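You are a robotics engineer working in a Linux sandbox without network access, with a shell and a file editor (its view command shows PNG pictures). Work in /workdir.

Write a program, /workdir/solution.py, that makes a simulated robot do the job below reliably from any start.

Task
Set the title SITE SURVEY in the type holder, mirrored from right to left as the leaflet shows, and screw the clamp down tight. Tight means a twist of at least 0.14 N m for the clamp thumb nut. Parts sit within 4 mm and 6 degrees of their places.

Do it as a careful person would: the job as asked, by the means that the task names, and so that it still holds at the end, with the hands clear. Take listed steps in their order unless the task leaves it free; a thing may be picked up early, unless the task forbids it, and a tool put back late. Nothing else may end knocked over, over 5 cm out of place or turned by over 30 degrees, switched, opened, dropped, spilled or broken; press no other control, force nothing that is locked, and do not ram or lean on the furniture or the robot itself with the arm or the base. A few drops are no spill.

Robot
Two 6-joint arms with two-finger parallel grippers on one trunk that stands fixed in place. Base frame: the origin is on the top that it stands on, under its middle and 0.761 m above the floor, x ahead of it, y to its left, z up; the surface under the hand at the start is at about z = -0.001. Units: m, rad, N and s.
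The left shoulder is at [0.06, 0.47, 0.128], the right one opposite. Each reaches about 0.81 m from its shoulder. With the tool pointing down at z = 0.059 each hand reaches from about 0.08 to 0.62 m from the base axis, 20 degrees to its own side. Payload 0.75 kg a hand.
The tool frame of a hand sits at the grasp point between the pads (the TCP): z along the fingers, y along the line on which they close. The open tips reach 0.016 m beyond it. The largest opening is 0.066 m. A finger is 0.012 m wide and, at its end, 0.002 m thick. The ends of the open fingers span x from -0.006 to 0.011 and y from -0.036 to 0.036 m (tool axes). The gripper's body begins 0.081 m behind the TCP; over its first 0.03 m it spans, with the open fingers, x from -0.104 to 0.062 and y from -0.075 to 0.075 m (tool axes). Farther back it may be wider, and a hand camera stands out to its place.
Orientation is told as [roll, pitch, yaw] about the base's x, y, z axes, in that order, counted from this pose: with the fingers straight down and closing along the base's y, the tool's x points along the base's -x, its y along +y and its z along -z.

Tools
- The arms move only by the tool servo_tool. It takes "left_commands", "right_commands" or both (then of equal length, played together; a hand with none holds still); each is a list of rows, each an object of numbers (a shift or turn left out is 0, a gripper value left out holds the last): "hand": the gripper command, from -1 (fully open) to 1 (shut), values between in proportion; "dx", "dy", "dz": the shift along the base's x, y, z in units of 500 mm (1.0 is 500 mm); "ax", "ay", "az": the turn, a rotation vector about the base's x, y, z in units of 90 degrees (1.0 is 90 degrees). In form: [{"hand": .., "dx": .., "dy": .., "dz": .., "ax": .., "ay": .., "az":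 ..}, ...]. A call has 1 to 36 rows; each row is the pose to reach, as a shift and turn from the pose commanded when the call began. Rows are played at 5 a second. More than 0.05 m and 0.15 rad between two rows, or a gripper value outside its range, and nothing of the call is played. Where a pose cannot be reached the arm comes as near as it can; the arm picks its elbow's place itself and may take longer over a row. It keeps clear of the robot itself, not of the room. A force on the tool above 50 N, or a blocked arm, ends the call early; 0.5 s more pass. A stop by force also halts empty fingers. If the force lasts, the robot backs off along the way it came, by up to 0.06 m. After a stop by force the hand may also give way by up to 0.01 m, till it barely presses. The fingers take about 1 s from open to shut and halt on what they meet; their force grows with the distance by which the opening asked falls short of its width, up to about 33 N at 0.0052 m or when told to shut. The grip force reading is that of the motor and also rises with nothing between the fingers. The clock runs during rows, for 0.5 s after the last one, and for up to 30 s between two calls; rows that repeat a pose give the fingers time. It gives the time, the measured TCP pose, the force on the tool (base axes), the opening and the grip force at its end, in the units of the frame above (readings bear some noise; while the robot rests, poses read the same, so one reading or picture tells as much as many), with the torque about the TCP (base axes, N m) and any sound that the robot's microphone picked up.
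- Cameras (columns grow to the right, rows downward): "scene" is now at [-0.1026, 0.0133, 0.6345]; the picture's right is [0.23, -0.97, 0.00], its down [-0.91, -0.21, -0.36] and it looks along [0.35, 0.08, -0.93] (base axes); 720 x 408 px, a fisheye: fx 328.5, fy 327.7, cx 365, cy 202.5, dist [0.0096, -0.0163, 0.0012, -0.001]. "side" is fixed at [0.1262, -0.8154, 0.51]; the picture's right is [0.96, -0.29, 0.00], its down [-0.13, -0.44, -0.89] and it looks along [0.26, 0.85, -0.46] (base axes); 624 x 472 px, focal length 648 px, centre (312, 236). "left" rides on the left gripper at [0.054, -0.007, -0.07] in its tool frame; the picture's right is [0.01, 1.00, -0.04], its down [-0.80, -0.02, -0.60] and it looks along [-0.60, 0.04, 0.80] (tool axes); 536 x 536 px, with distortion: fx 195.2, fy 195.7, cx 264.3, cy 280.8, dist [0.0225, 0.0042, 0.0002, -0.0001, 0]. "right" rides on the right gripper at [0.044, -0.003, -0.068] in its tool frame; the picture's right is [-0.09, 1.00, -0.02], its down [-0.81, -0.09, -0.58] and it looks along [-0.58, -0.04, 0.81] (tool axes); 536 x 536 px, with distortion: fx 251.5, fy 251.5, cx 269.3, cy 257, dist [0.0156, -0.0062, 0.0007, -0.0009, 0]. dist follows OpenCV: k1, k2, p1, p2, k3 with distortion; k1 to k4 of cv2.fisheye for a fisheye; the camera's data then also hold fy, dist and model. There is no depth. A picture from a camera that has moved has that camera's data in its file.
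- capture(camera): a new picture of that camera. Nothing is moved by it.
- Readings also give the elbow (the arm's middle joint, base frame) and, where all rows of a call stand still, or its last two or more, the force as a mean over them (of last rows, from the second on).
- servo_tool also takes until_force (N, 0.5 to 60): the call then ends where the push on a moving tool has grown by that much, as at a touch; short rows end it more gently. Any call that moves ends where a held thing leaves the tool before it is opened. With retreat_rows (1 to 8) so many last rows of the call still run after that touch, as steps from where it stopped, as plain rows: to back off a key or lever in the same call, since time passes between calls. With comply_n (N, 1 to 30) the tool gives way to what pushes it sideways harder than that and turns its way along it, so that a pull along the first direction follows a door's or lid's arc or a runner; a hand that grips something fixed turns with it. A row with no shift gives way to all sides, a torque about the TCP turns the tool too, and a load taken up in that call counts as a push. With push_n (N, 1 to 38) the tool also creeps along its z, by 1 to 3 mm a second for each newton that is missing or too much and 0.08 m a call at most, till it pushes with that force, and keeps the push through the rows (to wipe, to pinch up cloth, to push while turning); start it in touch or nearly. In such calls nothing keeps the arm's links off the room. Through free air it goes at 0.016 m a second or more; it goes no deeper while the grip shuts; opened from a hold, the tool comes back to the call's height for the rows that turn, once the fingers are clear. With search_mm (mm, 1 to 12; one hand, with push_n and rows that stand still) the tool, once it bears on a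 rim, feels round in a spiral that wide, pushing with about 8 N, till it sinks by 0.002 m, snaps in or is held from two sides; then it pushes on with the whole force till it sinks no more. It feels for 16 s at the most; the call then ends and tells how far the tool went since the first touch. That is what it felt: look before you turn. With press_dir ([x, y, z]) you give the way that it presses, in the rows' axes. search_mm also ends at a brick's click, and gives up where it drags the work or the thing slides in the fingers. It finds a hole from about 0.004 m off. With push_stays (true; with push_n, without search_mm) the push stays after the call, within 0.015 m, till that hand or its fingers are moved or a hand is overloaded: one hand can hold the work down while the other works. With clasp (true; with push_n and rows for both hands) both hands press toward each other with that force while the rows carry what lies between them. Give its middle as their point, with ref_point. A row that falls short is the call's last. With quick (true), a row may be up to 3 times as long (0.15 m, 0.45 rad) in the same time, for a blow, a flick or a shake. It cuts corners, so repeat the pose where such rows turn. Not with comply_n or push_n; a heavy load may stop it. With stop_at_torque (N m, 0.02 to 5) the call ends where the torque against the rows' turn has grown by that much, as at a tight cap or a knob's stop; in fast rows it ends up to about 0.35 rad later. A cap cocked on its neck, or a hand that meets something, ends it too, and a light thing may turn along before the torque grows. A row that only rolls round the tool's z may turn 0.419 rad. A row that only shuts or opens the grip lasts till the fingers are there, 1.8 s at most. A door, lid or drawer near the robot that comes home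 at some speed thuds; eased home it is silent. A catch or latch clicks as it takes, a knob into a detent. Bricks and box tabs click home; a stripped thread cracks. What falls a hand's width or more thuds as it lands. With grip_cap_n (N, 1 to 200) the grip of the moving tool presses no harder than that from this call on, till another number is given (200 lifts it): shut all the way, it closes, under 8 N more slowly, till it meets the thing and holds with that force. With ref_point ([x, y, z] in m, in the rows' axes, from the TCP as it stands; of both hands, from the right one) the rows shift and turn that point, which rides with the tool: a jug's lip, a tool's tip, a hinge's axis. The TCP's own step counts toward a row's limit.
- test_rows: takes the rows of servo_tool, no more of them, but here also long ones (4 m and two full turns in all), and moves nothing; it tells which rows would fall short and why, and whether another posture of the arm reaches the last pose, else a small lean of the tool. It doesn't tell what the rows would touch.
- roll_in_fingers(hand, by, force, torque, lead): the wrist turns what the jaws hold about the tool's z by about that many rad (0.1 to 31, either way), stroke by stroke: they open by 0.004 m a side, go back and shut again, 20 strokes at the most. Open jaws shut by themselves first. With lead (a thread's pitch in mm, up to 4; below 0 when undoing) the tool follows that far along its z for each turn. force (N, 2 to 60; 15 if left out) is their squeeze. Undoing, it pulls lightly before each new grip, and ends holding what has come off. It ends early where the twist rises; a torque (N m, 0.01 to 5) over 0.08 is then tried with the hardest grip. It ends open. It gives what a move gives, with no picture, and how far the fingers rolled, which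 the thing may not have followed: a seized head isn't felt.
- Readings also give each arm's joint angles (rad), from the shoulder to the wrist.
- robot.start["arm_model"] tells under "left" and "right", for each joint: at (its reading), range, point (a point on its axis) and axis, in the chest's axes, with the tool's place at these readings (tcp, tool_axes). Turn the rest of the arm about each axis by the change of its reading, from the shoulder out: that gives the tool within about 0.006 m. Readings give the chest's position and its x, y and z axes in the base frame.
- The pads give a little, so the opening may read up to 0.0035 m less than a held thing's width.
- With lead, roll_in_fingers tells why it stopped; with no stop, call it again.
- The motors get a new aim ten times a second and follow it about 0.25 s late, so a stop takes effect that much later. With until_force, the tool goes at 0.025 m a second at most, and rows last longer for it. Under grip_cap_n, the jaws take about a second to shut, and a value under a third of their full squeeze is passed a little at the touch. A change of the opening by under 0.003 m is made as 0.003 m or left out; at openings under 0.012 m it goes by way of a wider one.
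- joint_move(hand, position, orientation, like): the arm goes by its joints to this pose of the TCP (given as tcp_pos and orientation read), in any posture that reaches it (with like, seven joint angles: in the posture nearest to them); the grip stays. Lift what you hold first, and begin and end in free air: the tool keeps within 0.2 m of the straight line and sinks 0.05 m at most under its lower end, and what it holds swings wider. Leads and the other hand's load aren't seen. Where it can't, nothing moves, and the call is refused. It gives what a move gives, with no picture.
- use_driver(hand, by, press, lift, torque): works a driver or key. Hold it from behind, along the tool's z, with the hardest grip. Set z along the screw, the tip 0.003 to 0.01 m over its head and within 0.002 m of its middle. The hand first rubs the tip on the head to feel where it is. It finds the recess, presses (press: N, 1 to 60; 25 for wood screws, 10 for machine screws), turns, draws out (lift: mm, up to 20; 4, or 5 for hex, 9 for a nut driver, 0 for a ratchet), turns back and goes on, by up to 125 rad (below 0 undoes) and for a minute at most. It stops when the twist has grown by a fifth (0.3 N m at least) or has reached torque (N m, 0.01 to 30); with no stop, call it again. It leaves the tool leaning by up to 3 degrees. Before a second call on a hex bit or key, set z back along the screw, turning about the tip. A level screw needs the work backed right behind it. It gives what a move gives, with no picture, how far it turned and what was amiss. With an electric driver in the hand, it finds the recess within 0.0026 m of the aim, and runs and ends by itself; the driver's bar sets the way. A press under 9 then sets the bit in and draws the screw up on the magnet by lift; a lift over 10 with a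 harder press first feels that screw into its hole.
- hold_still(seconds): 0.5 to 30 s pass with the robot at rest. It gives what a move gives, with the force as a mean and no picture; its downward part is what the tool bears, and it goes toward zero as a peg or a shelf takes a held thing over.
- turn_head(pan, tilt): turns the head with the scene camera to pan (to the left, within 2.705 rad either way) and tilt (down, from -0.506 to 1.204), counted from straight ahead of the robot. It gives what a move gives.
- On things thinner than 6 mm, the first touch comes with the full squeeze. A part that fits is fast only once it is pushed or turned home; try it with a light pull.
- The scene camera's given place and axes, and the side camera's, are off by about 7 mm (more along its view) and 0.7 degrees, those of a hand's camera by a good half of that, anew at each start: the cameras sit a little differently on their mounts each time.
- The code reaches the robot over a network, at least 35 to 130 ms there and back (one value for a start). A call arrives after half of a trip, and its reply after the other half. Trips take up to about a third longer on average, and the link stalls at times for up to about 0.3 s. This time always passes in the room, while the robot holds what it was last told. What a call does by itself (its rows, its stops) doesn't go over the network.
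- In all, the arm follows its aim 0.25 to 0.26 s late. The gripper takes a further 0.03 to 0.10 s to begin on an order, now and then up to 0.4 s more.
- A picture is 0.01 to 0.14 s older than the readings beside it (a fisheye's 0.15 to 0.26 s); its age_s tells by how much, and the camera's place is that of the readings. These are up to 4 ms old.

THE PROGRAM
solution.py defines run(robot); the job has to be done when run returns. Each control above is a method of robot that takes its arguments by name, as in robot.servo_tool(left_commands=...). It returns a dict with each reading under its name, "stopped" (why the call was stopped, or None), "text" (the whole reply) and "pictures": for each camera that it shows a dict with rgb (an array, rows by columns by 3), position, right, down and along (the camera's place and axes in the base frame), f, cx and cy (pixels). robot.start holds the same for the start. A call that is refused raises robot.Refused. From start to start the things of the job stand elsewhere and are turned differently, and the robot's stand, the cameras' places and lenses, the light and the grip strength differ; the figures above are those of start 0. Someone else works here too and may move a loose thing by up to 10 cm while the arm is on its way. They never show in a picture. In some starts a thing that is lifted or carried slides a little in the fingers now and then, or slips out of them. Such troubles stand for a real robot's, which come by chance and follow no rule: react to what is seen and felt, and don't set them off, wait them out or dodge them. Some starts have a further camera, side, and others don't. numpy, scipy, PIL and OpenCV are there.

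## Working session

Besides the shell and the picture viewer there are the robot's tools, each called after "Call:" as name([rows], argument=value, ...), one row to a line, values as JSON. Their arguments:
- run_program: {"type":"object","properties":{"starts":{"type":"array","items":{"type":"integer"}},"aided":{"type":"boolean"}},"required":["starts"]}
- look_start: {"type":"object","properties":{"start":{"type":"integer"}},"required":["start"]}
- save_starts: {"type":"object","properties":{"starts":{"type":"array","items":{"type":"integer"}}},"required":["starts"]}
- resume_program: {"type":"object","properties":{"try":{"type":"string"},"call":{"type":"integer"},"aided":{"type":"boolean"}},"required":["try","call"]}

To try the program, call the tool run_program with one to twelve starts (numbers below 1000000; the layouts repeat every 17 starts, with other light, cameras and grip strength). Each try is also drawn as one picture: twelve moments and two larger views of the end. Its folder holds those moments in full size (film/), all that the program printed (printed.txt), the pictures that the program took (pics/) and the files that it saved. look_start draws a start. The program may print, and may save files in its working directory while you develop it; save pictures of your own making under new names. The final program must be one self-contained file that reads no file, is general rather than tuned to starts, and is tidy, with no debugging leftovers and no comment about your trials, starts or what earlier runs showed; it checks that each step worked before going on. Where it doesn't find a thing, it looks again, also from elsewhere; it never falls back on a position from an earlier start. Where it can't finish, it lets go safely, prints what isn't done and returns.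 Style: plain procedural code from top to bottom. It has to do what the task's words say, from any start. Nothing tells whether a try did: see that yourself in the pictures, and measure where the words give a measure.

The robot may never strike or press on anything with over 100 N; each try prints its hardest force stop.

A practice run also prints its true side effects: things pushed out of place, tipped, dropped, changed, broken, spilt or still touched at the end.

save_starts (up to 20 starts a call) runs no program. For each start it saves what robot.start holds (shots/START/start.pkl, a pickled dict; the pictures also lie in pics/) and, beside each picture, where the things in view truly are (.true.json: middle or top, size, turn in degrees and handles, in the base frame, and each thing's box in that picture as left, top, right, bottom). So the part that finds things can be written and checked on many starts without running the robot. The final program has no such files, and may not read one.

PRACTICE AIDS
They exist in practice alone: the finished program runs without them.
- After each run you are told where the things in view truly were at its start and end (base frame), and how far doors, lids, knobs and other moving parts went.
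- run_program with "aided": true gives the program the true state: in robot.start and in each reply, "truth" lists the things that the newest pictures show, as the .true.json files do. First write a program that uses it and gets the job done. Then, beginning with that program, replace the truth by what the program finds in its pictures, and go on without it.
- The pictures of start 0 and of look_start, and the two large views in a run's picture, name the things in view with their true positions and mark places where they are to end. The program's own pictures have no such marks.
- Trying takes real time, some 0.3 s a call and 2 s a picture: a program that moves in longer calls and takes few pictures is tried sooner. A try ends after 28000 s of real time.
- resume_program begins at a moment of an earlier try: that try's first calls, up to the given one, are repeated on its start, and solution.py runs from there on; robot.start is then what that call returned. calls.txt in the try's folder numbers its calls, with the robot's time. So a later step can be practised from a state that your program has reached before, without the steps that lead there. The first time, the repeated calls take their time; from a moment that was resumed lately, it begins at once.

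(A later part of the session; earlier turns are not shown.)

```bash
cd /workdir && wc -l src/*.py && cat mk.sh mkres.sh lg sub.py && cat src/i_main.py src/x_main.py src/debug.py
```

```text
  186 src/a_geom.py
  141 src/b_move.py
  223 src/c_cam.py
  276 src/d_shape.py
   60 src/debug.py
  251 src/e_find.py
  162 src/f_plan.py
  211 src/g_handle.py
  205 src/h_clamp.py
   84 src/i_main.py
   47 src/x_collect.py
   10 src/x_fric.py
   14 src/x_ik.py
   14 src/x_main.py
   21 src/x_shape.py
    7 src/x_t1.py
    7 src/x_t2.py
   30 src/x_t3.py
 1949 total
#!/bin/bash
# usage: mk.sh main.py  -> builds a debug solution.py
cd /workdir/src; cat [a-m]_*.py debug.py $@ > ../solution.py; python3 -m py_compile ../solution.py
#!/bin/bash
# mkres.sh MAIN RUN START CALL
cd /workdir; ./mk.sh $1
python3 - $2 $3 $4 <<'P'
import sys,pickle,base64
D=pickle.load(open('/workdir/runs/%03d_start%s/dbg.pkl'%(int(sys.argv[1]),sys.argv[2]),'rb'))
c=int(sys.argv[3])
open('/workdir/solution.py','a').write('\nDEBUG_STATE=%r\nDBG["calls"]=%d\n'%(base64.b64encode(D['checkpoints'][c]).decode(),c))
P
#!/bin/bash
# lg RUN START [grep pattern]
grep -v '\] grid\|\] anchor\|\] tips\|\] cal\|\] mat' /workdir/runs/$(printf %03d $1)_start$2/log.txt | sed 's/  */ /g; s/\[ /[/g; s/ \]/]/g; s/-0\. /0 /g; s/\. / /g' | grep -a "${3:-.}" | cut -c1-${W:-220}
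def sub(p,a,b):
    p='/workdir/src/'+p; s=open(p).read(); assert s.count(a)==1,(p,a,s.count(a)); open(p,'w').write(s.replace(a,b))
def func(p,name,text):
    """replace a whole top-level function"""
    import re
    p='/workdir/src/'+p; s=open(p).read(); a=s.index('def %s('%name); m=re.search(r'\n\n\n',s[a:]); b=a+m.start() if m else len(s.rstrip())
    open(p,'w').write(s[:a]+text.strip('\n')+s[b:])
# ---------------------------------------------------------------- the job

def start_job(robot, job):
    """Parks both arms and finds the mat roughly."""
    arms = [new_arm(robot, name) for name in ('left', 'right')]
    for arm, other in zip(arms, arms[::-1]):
        joint_move(arm, arm['parked'])
        arm.update(other=other, busy=False, held=None)
    origin, yaw, scale = find_mat(robot)
    for arm in arms:
        arm['cal'][ORIGIN], arm['cal'][YAW], arm['cal'][SCALE] = origin, yaw, scale
    job['arms'] = arms


def next_step(job):
    count = len(job['mounted'])
    if count < len(TITLE):
        set_piece(job)
    elif count == len(TITLE):
        lay_bar(job)
    elif ORDER[:count].count(NUT) == job['tight']:
        start_nut(job)
    else:
        tighten_nut(job)


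def set_aside(job, arm):
    """Puts the held part down on the nearest free spot, the way up that it is."""
    part, frame = arm['held']['part'], held_frame(arm)
    level = turn(np.cross(frame[:3, :3] @ upper_side(frame), EZ)) @ frame[:3, :3]
    height = SIZES[part['kind']] @ np.abs(upper_side(frame)) / 2
    goals = [pose(place + height * EZ, level) for place in free_spots(job, part, 30)]
    if part['kind'] == BAR or not goals:
        goals = [arm['held']['origin']]
    put_down(job, arm, min(goals, key=lambda goal: strain(arm, carrying(arm, goal)) + np.linalg.norm(goal - frame) / 500))


def free_hands(job):
    """Lets go safely of what a hand holds and lifts it clear."""
    for arm in job['arms']:
        if arm['busy']:
            note(arm, arm['robot'].hold_still(seconds=0.5))
            if arm['held']:
                arm['held']['part']['frame'] = held_frame(arm)
            if arm['held'] and arm['gap'] > arm['held']['gap'] - 3:
                try:
                    set_aside(job, arm)
                except Mishap as mishap:
                    print('While putting a part aside:', mishap)
            let_go(arm, 8)
            joint_move(arm, aim_for(arm, joints_for(arm, within_reach(arm, raised(arm, tool_pose(arm), 100))), np.zeros(6)))


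def take_bearings(job):
    """Finds all parts. One that is missing may have come to rest in its place, or have tumbled."""
    places, count = look_around(job), len(job['mounted'])
    if count < len(ORDER):
        near = [part for part in job['parts'] if part['kind'] == ORDER[count] and over_holder(job, part['frame'][:3, 3])]
        if near or ORDER[count] in missing(job):
            is_seated(job, nearest_arm(job, seat_of(count)[:3, 3]), *near[:1])
    for place in places[:5]:
        if set(missing(job)) - {BAR} and unexplained(job, [place], -3):
            inspect(job, place)


def work(robot, job):
    """Does step after step. After a mishap it frees the hands and looks at everything anew."""
    mishaps = []
    while len(mishaps) < 20 and mishaps.count(len(job['mounted']) + job['tight']) < 6:
        try:
            free_hands(job)
            take_bearings(job)
            while job['tight'] < ORDER.count(NUT):
                DEBUG_checkpoint(job)
                next_step(job)
            return
        except (Mishap, robot.Refused) as mishap:
            print('Looking again, because', mishap)
            mishaps.append(len(job['mounted']) + job['tight'])
            DEBUG('MISHAP', mishap)
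            DEBUG_checkpoint(job)
    raise Failure('a step went wrong too often')


def run(robot):
    robot = DEBUG_Spy(robot)
    job = {'arms': [], 'holder': np.eye(4), 'parts': [], 'unknown': [], 'clutter': [], 'mounted': [], 'tight': 0, 'surveys': 0}
    try:
        start_job(robot, job)
        work(robot, job)
        print('done')
    except Failure as failure:
        print('Not done:', failure, len(job['mounted']), job['tight'])
        free_hands(job)
    finally:
        DEBUG_end()
    for arm in job['arms']:
        park(arm)
import pickle, time
np.set_printoptions(precision=2, suppress=True, linewidth=200)
DBG = {'n': 0, 'log': [], 't': 0}
DBG_FILE = open('log.txt', 'w')
def DEBUG(*a):
    print('[%d %.0f]' % (DBG['n'], DBG['t']), *[round(float(x), 3) if isinstance(x, (float, np.floating)) else x for x in a], file=DBG_FILE, flush=True)
def DEBUG_note(arm, reply):
    DBG['t'] = reply['time']
    DBG['log'].append(dict(name=arm['name'], aim=arm.get('aim'), q=arm['q'], gap=arm['gap'], t=reply['time'], f=reply[arm['name'] + '_contact_force'], tq=reply[arm['name'] + '_torque'], gf=reply[arm['name'] + '_grasp_force'], ja=np.delete(reply[arm['name'] + '_joint angles'], 2), el=reply[arm['name'] + '_elbow'], p=reply[arm['name'] + '_tcp_pos'], o=reply[arm['name'] + '_orientation'], ch=reply['chest position']))
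    extra = [l for l in reply['text'].split('\n') if not l.startswith(('time', 'left_', 'right_', 'chest', 'head')) and 'joints allow' not in l]
    if reply['stopped'] or extra: DEBUG('REPLY', reply['stopped'], extra)
def DEBUG_picture(arm, picture, view):
    DBG['n'] += 1
    view['n'] = DBG['n']; view['stated'] = stated_camera(picture)
def DEBUG_view(arm, view):
    v = {k: x for k, x in view.items() if not (isinstance(x, np.ndarray) and x.size > 10000)}
    v['jpg'] = cv2.imencode('.png', view['rgb'].astype(np.uint8))[1].tobytes() if 0 else None
    v['sum'] = int(view['rgb'].astype(np.uint8).sum())
    v['arm'] = {k: x for k, x in arm.items() if k not in ('robot', 'reply', 'other') and not (isinstance(x, np.ndarray) and x.size > 10000)}
    DBG.setdefault('views', []).append(pickle.loads(pickle.dumps(v)))
def DEBUG_end():
    pickle.dump(DBG, open('dbg.pkl', 'wb'))
def DEBUG_settle(k, error):
    DBG.setdefault('settle', []).append((k, error))
def DEBUG_offset(a, b):
    o = offset(a, b)
    return np.r_[o[:3], np.degrees(o[3:])].round(1)
class DEBUG_Spy:
    def __init__(self, robot): self.robot = robot; DBG.setdefault('calls', 0)
    def __getattr__(self, k):
        f = getattr(self.robot, k)
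        if k in ('start', 'Refused'): return f
        def g(**kw):
            DBG['calls'] += 1
            r = f(**kw)
            if k == 'capture':
                DBG['truth'] = r.get('truth', []); DBG.setdefault('truths', {})[DBG['n'] + 1] = DBG['truth']
            return r
        return g
def DEBUG_checkpoint(job):
    robots = [arm.pop('robot') for arm in job['arms']]
    DBG.setdefault('checkpoints', {})[DBG['calls']] = pickle.dumps(job)
    for arm, robot in zip(job['arms'], robots): arm['robot'] = robot
    DEBUG('checkpoint', DBG['calls'])
def DEBUG_resume(robot):
    import base64
    job = pickle.loads(base64.b64decode(DEBUG_STATE))
    for arm in job['arms']: arm['robot'] = robot
    return job
def DEBUG_truth(arm, frame):
    arm = arm or DBG['views'][-1]['arm']
    ts = [t for t in DBG.get('truth', []) if 'centre' in t and 'yaw' in t and t['name'] not in ('type holder', 'type job board')]
    if not ts: return ''
    cal = arm['cal'].copy()
    for t in DBG['truth']:
        if t['name'] == 'type job board': DBG['board'] = t['centre']
    if 'board' in DBG: cal[ORIGIN] = 1000 * np.array(DBG['board'])
    ps = [base_to_mat(pose(1000 * np.array(t['centre'])), cal)[:3, 3] - frame[:3, 3] for t in ts]
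    i = int(np.argmin(np.linalg.norm(ps, axis=1)))
    return 'TRUE %s %s yaw %d tilt %s' % (ts[i]['name'].replace('brass ', '').replace(' letter', ''), ps[i].round(1), ts[i]['yaw'] + 90 - np.degrees(cal[YAW]), ts[i].get('tilt'))
```

```bash
cd /workdir && cat src/h_clamp.py
```

```text
# ---------------------------------------------------------------- the title

def seat_of(index):
    """Where a part belongs in the holder's frame. The title runs from right to left."""
    size = SIZES[ORDER[index]]
    if ORDER[index] == NUT:
        return pose([STUD_X, (-1) ** index * STUD_Y, FLOOR + SIZES[BAR][2] + size[2] / 2])
    if ORDER[index] == BAR:
        return pose([STUD_X - BORE_X, 0, FLOOR + size[2] / 2])
    edge = sum(SIZES[kind][1] for kind in TITLE[:index]) - CHANNEL_END
    return pose([WALL_X, edge, FLOOR] + size * [-0.5, 0.5, 0.5])


def is_seated(job, arm, part=None):
    """Looks from two sides whether the next part sits in its place, and if so counts it as mounted."""
    kind, seat = ORDER[len(job['mounted'])], seat_of(len(job['mounted']))
    way, most = {BAR: (EZ, 1.5), NUT: (EZ, 9)}.get(kind, (EY, 5))
    place = apply(job['holder'], seat[:3, 3])
    yaws = {BAR: (-1.5, 1.5), NUT: (-0.8, 0), SPACER: (-2, -0.6)}.get(kind, (-1.5, -0.6))
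    views = [look_from(arm, place + (kind == BAR) * 50 * yaw * EY, yaw) for yaw in yaws]
    refit_holder(job, views)
    home = job['holder'] @ seat
    frames = frames_around(home, np.outer(np.arange(-2, most + 6, 0.5), way))
    frame, share = search(among(job, views, part), edges_of(kind, True), frames, np.diag(np.r_[0.2 + 5 * way, [0.005] * 3]), 2)
    slack = offset(home, frame)[:3] @ way
    DEBUG('SET', repr(kind), share, DEBUG_offset(home, frame), kind in GLYPHS and glyph_likeness(views, kind, frame), DEBUG_truth(None, frame))
    if share < 0.45 or not -2.5 < slack < most or kind in GLYPHS and glyph_likeness(views, kind, frame) < 0.7:
        return False
    job['parts'] = [other for other in job['parts'] if other is not part]
    job['mounted'].append(shifted(seat, slack * way))
    return True


def set_piece(job):
    """Lowers the next piece into the channel and pushes it against the wall and the row. The last
    one first packs the row to make room for itself."""
    count = len(job['mounted'])
    slack = max(job['mounted'][-1][1, 3] - seat_of(count - 1)[1, 3], 0) if count else 0
    arm, slot = fetch(job, setting_options(job, TITLE[count], job['holder'] @ seat_of(count)))
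    part, seat, side = arm['held']['part'], inverse(job['holder']) @ slot, slack + 5

    def beside(x, y, z):
        return carrying(arm, job['holder'] @ shifted(seat, [x, y, z]))

    def height():
        DEBUG('step', DEBUG_offset(job['holder'] @ seat, held_frame(arm)), arm['reply'][arm['name'] + '_contact_force'])
        return held_frame(arm)[2, 3] - slot[2, 3]

    travel(arm, beside(-2.5, side, 30))
    check_hold(job, arm)
    settle(arm, beside(-2.5, side, 30), (1.5, 1.5, 4))
    for _ in range(4):
        go(arm, beside(-2.5, side, 14), speed=10)
        refit_holder(job, [check_hold(job, arm)])
        if count == len(TITLE) - 1:
            go(arm, beside(-2.5, -2, 14), speed=3, free=False)
            side = 1
            DEBUG('packed', slack, height())
        settle(arm, beside(-2.5, side, 14), (1, max(side / 3, 0.7), 3))
        go(arm, beside(-2.5, side, 4), beside(2, side, 2.5), speed=3, free=False)
        if height() < 7.5:
            go(arm, beside(2, side, -2), speed=3, free=False)
        if height() < 1.5:
            break
    else:
        raise Mishap('the piece %r did not go into the channel' % part['kind'])
    go(arm, beside(1, -2.5, -1), speed=3, free=False)
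    DEBUG('pushed', height())
    part['frame'] = slot
    let_go(arm, 7.5)
    if not is_seated(job, arm, part):
        raise Mishap('the piece %r does not stand in its place' % part['kind'])


# ---------------------------------------------------------------- the clamp

STROKE_END = 2.6
TIGHT_TWIST = 0.24


def over_stud(job, axes):
    """The frame in which the next part, turned like this, just touches the studs' tips."""
    count = len(job['mounted'])
    return job['holder'] @ pose([STUD_X, seat_of(count)[1, 3], STUD_TOP], axes) @ pose(-bore_mouths(ORDER[count]).mean(0))


def lower_onto_stud(job, arm, axes, depth):
    """Lines the held part up with the studs and lowers it till they reach this far into it."""
    part = arm['held']['part']

    def sunk(frame):
        return STUD_TOP - apply(frame, bore_mouths(part['kind']))[:, 2].max()

    travel(arm, carrying(arm, over_stud(job, axes)), height=52)
    check_hold(job, arm)
    for _ in range(5):
        go(arm, carrying(arm, shifted(over_stud(job, axes), 6 * EZ)), speed=10)
        refit_holder(job, [check_hold(job, arm)])
        entry = over_stud(job, axes)
        settle(arm, carrying(arm, shifted(entry, 3 * EZ)), (0.5, 0.5, 1.5))
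        for push in (1, 2, 3, 4, 4, 4):
            nudge(arm, carrying(arm, shifted(entry, -(push + np.clip(sunk(held_frame(arm)), 0, depth - 2)) * EZ)), free=False)
            DEBUG('lower', sunk(held_frame(arm)), DEBUG_offset(entry, held_frame(arm)), arm['reply'][arm['name'] + '_contact_force'])
            if sunk(held_frame(arm)) > depth:
                break
        check_hold(job, arm)
        if sunk(part['frame']) > depth - 0.8 and tilt_of(inverse(entry) @ part['frame']) < 0.13:
            return
    raise Mishap('the part %r did not go onto the stud' % part['kind'])


def lay_bar(job):
    """Lays the bar over both studs, with its nose toward the type. The nose is tipped up, so that
    the studs are well in before the finger behind it meets the type; then the bar slides down them."""
    tipped = turn(-0.13 * EY)
    arm, _ = fetch(job, bar_options(job, shifted(over_stud(job, tipped), 3 * EZ)))
    part = arm['held']['part']
    lower_onto_stud(job, arm, tipped, 2.4)
    part['frame'] = job['holder'] @ seat_of(len(job['mounted']))
    let_go(arm, 5)
    if not is_seated(job, arm, part):
        raise Mishap('the bar does not lie flat on the holder')


def start_nut(job):
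    """Puts a nut on its stud and starts it on the thread."""
    arm, goal = fetch(job, nut_options(job, over_stud(job, np.eye(3))))
    part, axes = arm['held']['part'], goal[:3, :3]
    lower_onto_stud(job, arm, axes, 4)
    turning = [over_stud(job, turn(-0.125 * step * EZ) @ axes) for step in range(12)]
    go(arm, *[carrying(arm, shifted(frame, -7.5 * EZ)) for frame in turning], free=False)
    DEBUG('started', DEBUG_offset(goal, held_frame(arm)), arm['reply'][arm['name'] + '_contact_force'])
    relax(arm)
    let_go(arm, 9)
    if not is_seated(job, arm, part):
        raise Mishap('the nut does not sit on its stud')


def around_nut(arm, nut, roll):
    """The tool pose that has the nut in the middle of the pads and the wrist over the stud. The roll
    of the last joint counts clockwise."""
    grip = grip_on(arm, EY, unit(np.array([np.mean(TIP_X), 0, -HAND - TIP_Z])), 4 * EZ)
    return nut @ pose(axes=turn(-(roll + arm['side'] * joints_for(arm, nut @ grip)[5]) * EZ)) @ grip


def roll_to(arm, nut, roll):
    """Rolls the hand round the nut. Gives the twist that it reads then, the joint's friction included."""
    now = -arm['side'] * arm['q'][5]
    rolls = np.linspace(now, roll, int(abs(roll - now) / 0.4) + 2)[1:]
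    play(arm, [aim_for(arm, joints_for(arm, around_nut(arm, nut, each)), np.zeros(6)) for each in rolls], quick=True)
    return arm['reply'][arm['name'] + '_torque'][2]


def nut_on_stud(job, arm):
    """The frame of the nut that was put on last, from a new picture."""
    view = look(arm)
    refit_holder(job, [view])
    frames = frames_around(job['holder'] @ shifted(seat_of(len(job['mounted']) - 1), 5 * EZ), lattice([0, 0, 7], 1))
    nut, share = search([view], edges_of(NUT), frames, FREELY[2:3], 1)
    DEBUG('nut', nut[2, 3], share, DEBUG_truth(arm, nut))
    if share < 0.45:
        job['mounted'].pop()
        raise Mishap('the nut is not seen on its stud')
    return nut


def tighten_nut(job):
    """Runs the nut down stroke by stroke, near the bar in short steps, till it takes the full twist."""
    seated = job['holder'] @ seat_of(len(job['mounted']) - 1)
    arm = nearest_arm(job, seated[:3, 3])
    opening = (SIZES[NUT][0] + 9) * arm['cal'][SCALE]
    travel(arm, around_nut(arm, seated, 0), opening)
    above = shifted(seated, tool_pose(arm)[:3, 3] - around_nut(arm, seated, 0)[:3, 3])
    friction = np.median([roll_to(arm, above, roll) for roll in np.arange(1, 6) * 0.3])
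    roll_to(arm, above, -STROKE_END)
    go(arm, shifted(around_nut(arm, nut_on_stud(job, arm), -STROKE_END), 2 * EZ), speed=10)
    for _ in range(16):
        nut = nut_on_stud(job, arm)
        height = nut[2, 3] - seated[2, 3]
        settle(arm, around_nut(arm, nut, -STROKE_END), (1.2, 1.2, 1.2))
        relax(arm, 0, grip_cap_n=GRIP_FORCE if height > 1.9 else FULL_FORCE)
        DEBUG(' grip', apply(inverse(tool_pose(arm)), nut[:3, 3]).round(1), arm['gap'], friction)
        if arm['gap'] < SIZES[NUT][0] * arm['cal'][SCALE] - 4.5:
            raise Mishap('the fingers did not close on the nut')
        roll, twist, resisted = -STROKE_END, 0, 0
        if height > 1.9:
            roll_to(arm, shifted(nut, -(2.5 if height > 6 else 1) * EZ), STROKE_END)
            DEBUG(' stroke', arm['reply'][arm['name'] + '_torque'][2])
        while height <= 1.9 and roll < STROKE_END - 0.2 and twist < TIGHT_TWIST and resisted < 6:
            roll += 0.1 if twist > 0.08 else 0.3
            twist = roll_to(arm, nut, roll) - friction
            resisted += twist > 0.08
            DEBUG(' twist', roll, twist, arm['gap'])
        relax(arm, opening)
        if twist >= TIGHT_TWIST:
            go(arm, raised(arm, tool_pose(arm)), speed=15)
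            if nut_on_stud(job, arm)[2, 3] > seated[2, 3] + 2:
                raise Mishap('the nut binds before it reaches the bar')
            job['mounted'][-1] = seat_of(len(job['mounted']) - 1)
            job['tight'] += 1
            return
        roll_to(arm, nut, -STROKE_END)
    raise Mishap('the nut did not come tight')
```

```bash
cd /workdir && cat src/a_geom.py src/b_move.py
```

```text
"""Sets the title SITE SURVEY in the type holder and screws the clamp down.

Lengths are millimetres and poses are 4 x 4 matrices. The work is laid out in the frame of the
mat: x away from the robot, y to its left, z up, scaled so that a grid square is 20 wide. The
grid tells where a hand camera truly is, and each picture refines the calibration of its arm.
"""
import functools
import itertools

import cv2
import numpy as np
from scipy.spatial.transform import Rotation

# The robot.
SHOULDER = np.array([60.0, 470.0, 128.0])
UPPER_ARM, FOREARM, HAND, CRANK = np.hypot(60, 300), 300.0, 200.0, np.arctan2(60, 300)
JOINT_LOW = np.array([-1.0, -1.3, 0.42, -1.5, 0.35, -2.95])
JOINT_HIGH = np.array([2.0, 1.15, 2.66, 1.5, 2.13, 2.95])
JOINT_SCATTER = np.array([2.0, 3.0, 4.0, 2.2, 3.7, 2.5]) / 1000
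# Lag of each joint behind its command: constant, by load, by direction, by both. Learnt on the way.
USUAL_LAG = np.array([[0, 0, 6, 0], [0, -18, 0, 11], [0, -11, 7, 0], [0, 0, 2, 0], [0, 0, 1, 0], [0, 0, 6, 0]]) / 1000
LAG_SPREAD = np.array([[2, 0, 3, 0], [3, 4, 2, 3], [3, 3, 3, 0], [3, 0, 2, 0], [3, 8, 1, 0], [2, 0, 3, 0]]) / 1000
TOOL_DOWN = np.diag([-1.0, 1.0, -1.0])
FULL_GAP = 66.0

# The mat.
PITCH = 20.0
MAT_X, MAT_Y, MAT_THICKNESS = (-170.0, 170.0), (-400.0, 400.0), 6.0
EX, EY, EZ = np.eye(3)
HALF_TURN = np.diag([-1.0, -1, 1, 1])


class Failure(Exception):
    """A step could not be done."""


class Mishap(Failure):
    """A step went wrong, but may be tried again."""


# ---------------------------------------------------------------- geometry

def turn(vector):
    return cv2.Rodrigues(np.asarray(vector, float))[0]


def turn_vector(matrix):
    return Rotation.from_matrix(matrix[:3, :3]).as_rotvec()


def pose(position=(0, 0, 0), axes=np.eye(3)):
    result = np.eye(4)
    result[:3, :3], result[:3, 3] = axes, position
    return result


def inverse(frame):
    return pose(-frame[:3, :3].T @ frame[:3, 3], frame[:3, :3].T)


def apply(frame, points):
    return np.asarray(points, float) @ frame[:3, :3].T + frame[:3, 3]


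def shifted(frame, shift):
    return pose(frame[:3, 3] + shift, frame[:3, :3])


def unit(vectors):
    return vectors / (np.linalg.norm(vectors, axis=-1, keepdims=True) + 1e-12)


def yaw_of(frame):
    return np.arctan2(frame[1, 0], frame[0, 0])


def tilt_of(frame):
    return np.arccos(np.clip(frame[2, 2], -1, 1))


# ---------------------------------------------------------------- arm model

def shoulder_of(arm):
    return SHOULDER * [1, arm['side'], 1]


def forward(arm, q):
    """Tool pose in the base frame at the joint angles q."""
    way = -arm['side'] * EZ
    swing = turn(q[0] * way)
    fore = swing @ turn((q[1] + q[2]) * EY)
    wrist = shoulder_of(arm) + UPPER_ARM * swing @ turn((q[1] + CRANK) * EY)[:, 2] + FOREARM * fore[:, 2]
    axes = fore @ turn(q[3] * way) @ turn(q[4] * EY) @ turn(q[5] * way)
    return pose(wrist + HAND * axes[:, 2], axes)


def backward(arm, tool):
    """Joint angles for a tool pose in the base frame; the elbow is straight if it is too far."""
    wrist = tool[:3, 3] - HAND * tool[:3, 2] - shoulder_of(arm)
    bend = np.arccos(np.clip((wrist @ wrist - UPPER_ARM ** 2 - FOREARM ** 2) / (2 * UPPER_ARM * FOREARM), -1, 1))
    swing = np.arctan2(wrist[1], wrist[0])
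    upper = (np.arctan2(np.hypot(wrist[0], wrist[1]), wrist[2])
             - np.arctan2(FOREARM * np.sin(bend), UPPER_ARM + FOREARM * np.cos(bend)))
    rest = (turn(swing * EZ) @ turn((upper + bend) * EY)).T @ tool[:3, :3]
    way = -arm['side']
    return np.array([way * swing, upper - CRANK, bend + CRANK, way * np.arctan2(rest[1, 2], rest[0, 2]),
                     tilt_of(rest), way * np.arctan2(rest[2, 1], -rest[2, 0])])


# A calibration holds the mat's origin, yaw and scale, the joints' offsets and sag, and the
# error of the camera's mount.
ORIGIN, YAW, SCALE, OFFSETS, SAG, MOUNT_SHIFT, MOUNT_TURN = (
    slice(0, 3), 3, 4, slice(5, 11), slice(11, 14), slice(14, 17), slice(17, 20))
CALIBRATION_SPREAD = np.r_[30, 30, 12, 0.06, 0.04, 0.005, 0.01, 0.01, 0.04, 0.07, 0.04,
                           [0.005] * 3, [5] * 3, [0.008] * 3]
MAT_SLIDE = np.r_[1, 1, 0, 0.004, np.zeros(16)]


def joint_errors(q, cal):
    levers = np.sin([q[1] + CRANK, q[1] + q[2], q[1] + q[2] + q[4]]) * cal[SAG]
    return cal[OFFSETS] + [0, levers[0], levers[1], 0, levers[2], 0]


def base_to_mat(frame, cal):
    axes = turn(-cal[YAW] * EZ)
    return pose(axes @ (frame[:3, 3] - cal[ORIGIN]) / cal[SCALE], axes @ frame[:3, :3])


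def tool_pose(arm, q=None):
    """Where the tool truly is on the mat when its joints read q."""
    q = arm['q'] if q is None else q
    return base_to_mat(forward(arm, q + joint_errors(q, arm['cal'])), arm['cal'])


def mount_of(arm, cal):
    return pose(arm['mount'][:3, 3] + cal[MOUNT_SHIFT], turn(cal[MOUNT_TURN]) @ arm['mount'][:3, :3])


def camera_pose(arm, q, cal):
    return base_to_mat(forward(arm, q + joint_errors(q, cal)) @ mount_of(arm, cal), cal)


def joints_for(arm, tool):
    """The joint readings at which the tool truly has this pose on the mat."""
    cal = arm['cal']
    axes = turn(cal[YAW] * EZ)
    q = backward(arm, pose(cal[ORIGIN] + cal[SCALE] * axes @ tool[:3, 3], axes @ tool[:3, :3]))
    return q - joint_errors(q, cal)


def joint_margin(arm, tool):
    """How far the nearest joint stays from its limit; below zero the pose is out of reach."""
    q = joints_for(arm, tool)
    return min((q - JOINT_LOW).min(), (JOINT_HIGH - q).min())


def within_reach(arm, tool):
    """The tool pose, leaned away from the shoulder as far as the arm's length asks."""
    outward = unit((tool[:3, 3] - base_to_mat(pose(shoulder_of(arm)), arm['cal'])[:3, 3]) * [1, 1, 0])
    for _ in range(40):
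        if joints_for(arm, tool)[2] >= JOINT_LOW[2]:
            break
        tool = pose(tool[:3, 3], turn(0.02 * np.cross(outward, EZ)) @ tool[:3, :3])
    return tool


def refine_calibration(arm, misfit, limit=25, drift=0):
    """One step of an iterated Kalman filter; misfit(cal) gives errors in units of their noise, and
    the mat may have slid by `drift`. Errors with a mean square over the limit are not believed."""
    prior, cal, cov = arm['cal'], arm['cal'], arm['cal_cov'] + np.diag((drift * MAT_SLIDE) ** 2)
    for _ in range(3):
        error = misfit(cal)
        steps = np.diag(CALIBRATION_SPREAD * 1e-3)
        slope = np.array([(misfit(cal + step) - error) / step.sum() for step in steps]).T
        spread = slope @ cov @ slope.T + np.eye(len(error))
        gain = cov @ slope.T @ np.linalg.inv(spread)
        surprise = error + slope @ (prior - cal)
        cal = prior - gain @ surprise
    DEBUG('grid chi', drift, surprise @ np.linalg.solve(spread, surprise) / len(error))
    if surprise @ np.linalg.solve(spread, surprise) > limit * len(error):
        return False
    keep = np.eye(len(cal)) - gain @ slope
    arm['cal'], arm['cal_cov'] = cal, keep @ cov @ keep.T + gain @ gain.T
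    return True


# ---------------------------------------------------------------- moving

def note(arm, reply):
    """Takes this arm's readings from a reply."""
    name = arm['name']
    axes = Rotation.from_euler('xyz', reply[name + '_orientation']).as_matrix() @ TOOL_DOWN
    arm['q'] = backward(arm, pose(1000 * np.array(reply[name + '_tcp_pos']), axes))
    arm['gap'] = 1000 * reply[name + '_finger_gap']
    arm['reply'] = reply
    DEBUG_note(arm, reply)
    return reply


def joint_move(arm, q):
    """Moves by the joints, after which the commanded pose is known exactly."""
    tool = forward(arm, q)
    angles = Rotation.from_matrix(tool[:3, :3] @ TOOL_DOWN).as_euler('xyz')
    reply = arm['robot'].joint_move(hand=arm['name'], position=(tool[:3, 3] / 1000).tolist(),
                                    orientation=angles.tolist(), like=np.insert(q, 2, 0).tolist())
    arm['aim'] = q
    note(arm, reply)


def play(arm, aims, gap=None, **options):
    """Plays commanded joint angles as rows."""
    stations, aims = [arm['aim']] + list(aims), []
    for before, after in zip(stations, stations[1:]):
        step = inverse(forward(arm, before)) @ forward(arm, after)
        most = 0.44 if options.get('quick') else 0.146
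        parts = int(max(np.linalg.norm(step[:3, 3]) / 48, max(np.linalg.norm(turn_vector(step)), abs(after[5] - before[5])) / most)) + 1
        aims += [before + (after - before) * (i + 1) / parts for i in range(parts)]
    for first in range(0, len(aims), 36):
        start, rows = forward(arm, arm['aim']), []
        for q in aims[first:first + 36]:
            tool = forward(arm, q)
            values = np.r_[(tool[:3, 3] - start[:3, 3]) / 500, turn_vector(tool @ inverse(start)) / (np.pi / 2)]
            rows.append(dict(zip(('dx', 'dy', 'dz', 'ax', 'ay', 'az'), values.tolist())))
            if gap is not None:
                rows[-1]['hand'] = float(np.clip(1 - 2 * gap / FULL_GAP, -1, 1))
        reply = arm['robot'].servo_tool(**{arm['name'] + '_commands': rows}, **options)
        arm['aim'] = q
        note(arm, reply)
        if reply['stopped'] or 'out of reach' in reply['text']:
            arm['aim'] = arm['q']
            raise Mishap('the %s arm was stopped: %s' % (arm['name'], reply['stopped'] or 'out of reach'))


def path(arm, start, goal, speed):
    """Joint angles along a straight line of the tool between two postures."""
    a, b = tool_pose(arm, start), tool_pose(arm, goal)
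    swing = np.linalg.norm(a[:3, 2] - b[:3, 2]) + abs(goal[5] - start[5]) + 0.5 * abs(goal[0] - start[0])
    count = int(np.ceil(max(np.linalg.norm(b[:3, 3] - a[:3, 3]) / speed, swing / 0.13, 1)))
    result = []
    for share in np.arange(1, count) / count:
        rough = tool_pose(arm, start + share * (goal - start))
        blend = a + share * (b - a)
        axes = turn(np.cross(rough[:3, 2], unit(blend[:3, 2]))) @ rough[:3, :3]
        q = joints_for(arm, within_reach(arm, pose(blend[:3, 3], axes)))
        q[5] = start[5] + share * (goal[5] - start[5])
        result.append(q)
    return result + [goal]


def friction_terms(q, ways):
    """For each joint, the terms on which its lag behind the command depends: load and direction."""
    fore = np.sin(q[1] + q[2])
    load = np.array([0, 0.6 * (np.sin(q[1] + CRANK) + fore), fore, 0, np.sin(q[1] + q[2] + q[4]), 0])
    return np.c_[np.ones(6), load, ways, ways * load]


def aim_for(arm, q, ways):
    """The command under which joints moving these ways come to rest at q."""
    return q + (friction_terms(q, ways) * arm['lag']).sum(1)


def learn_friction(arm, ways, distance):
    """Updates the estimate of the joints' lag after a move through free air."""
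    terms = friction_terms(arm['q'], ways)
    arm['lag_cov'][:, 0, 0] += (0.0004 + 0.00001 * min(distance, 100)) ** 2
    for joint in np.flatnonzero(np.abs(ways) > 0.9):
        cov, term = arm['lag_cov'][joint], terms[joint]
        gain = cov @ term / (term @ cov @ term + JOINT_SCATTER[joint] ** 2)
        error = arm['aim'][joint] - arm['q'][joint] - term @ arm['lag'][joint]
        arm['lag'][joint] += gain * np.clip(error, -0.015, 0.015)
        cov -= np.outer(gain, term @ cov)


def go(arm, *tools, speed=35, gap=None, free=True):
    """Moves the tool in straight lines, by `speed` per row; `free` says that nothing will be touched."""
    distance = np.linalg.norm(tools[-1][:3, 3] - tool_pose(arm)[:3, 3])
    stations = [arm['q']]
    for tool in tools:
        goal = joints_for(arm, within_reach(arm, tool))
        stations += path(arm, stations[-1], goal, speed)
    ways = [np.clip((after - before) / 0.002, -1, 1) for before, after in zip(stations, stations[1:])]
    aims = [aim_for(arm, q, way) for q, way in zip(stations[1:], ways)]
    if np.abs(goal - stations[-2]).max() > 0.04:
        aims[-1:] = [aims[-1] + share * (stations[-2] - goal) for share in (0.3, 0.06, 0)]
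    play(arm, aims, gap)
    if free:
        learn_friction(arm, ways[-1], distance)


def offset(frame, goal):
    """The shift and the turn that bring a frame to the goal."""
    return np.r_[goal[:3, 3] - frame[:3, 3], turn_vector(goal @ inverse(frame))]


def nudge(arm, tool, free=True, gap=None):
    """One small move toward a pose. Sticky joints that are near enough are left at rest."""
    now, weights = tool_pose(arm), np.r_[1, 1, 1, 60, 60, 100]
    slope = np.array([weights * offset(now, tool_pose(arm, arm['q'] + step)) for step in 1e-4 * np.eye(6)]).T / 1e-4
    wanted = slope @ (joints_for(arm, tool) - arm['q'])
    choices = []
    for swing, upper, fore, roll in np.ndindex(2, 2, 2, 2):
        moving = np.array([swing, upper, fore, 1, 1, roll])
        change = moving * np.linalg.lstsq(slope * moving, wanted, rcond=None)[0]
        choices.append((np.sum((slope @ change - wanted) ** 2) + np.sum((slope * moving * JOINT_SCATTER) ** 2) / 4,
                        change))
    change = min(choices, key=lambda choice: choice[0])[1]
    play(arm, [aim_for(arm, arm['q'] + change, np.sign(change))], gap)
    if free:
        learn_friction(arm, np.sign(change), 0)


def settle(arm, tool, tolerance=(1.0, 1.0, 1.0), tries=8):
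    """Corrects the tool in free air till it is within the tolerance along each axis of the mat."""
    for k in range(tries):
        error = offset(tool_pose(arm), tool)
        DEBUG_settle(k, error)
        if (np.abs(error) < np.r_[tolerance, 0.02, 0.02, 0.012]).all():
            return True
        nudge(arm, tool)
    return False


def relax(arm, gap=None, **options):
    """Commands the pose that the hand has, so that it presses on nothing."""
    play(arm, [aim_for(arm, arm['q'], np.zeros(6))], gap, **options)
```

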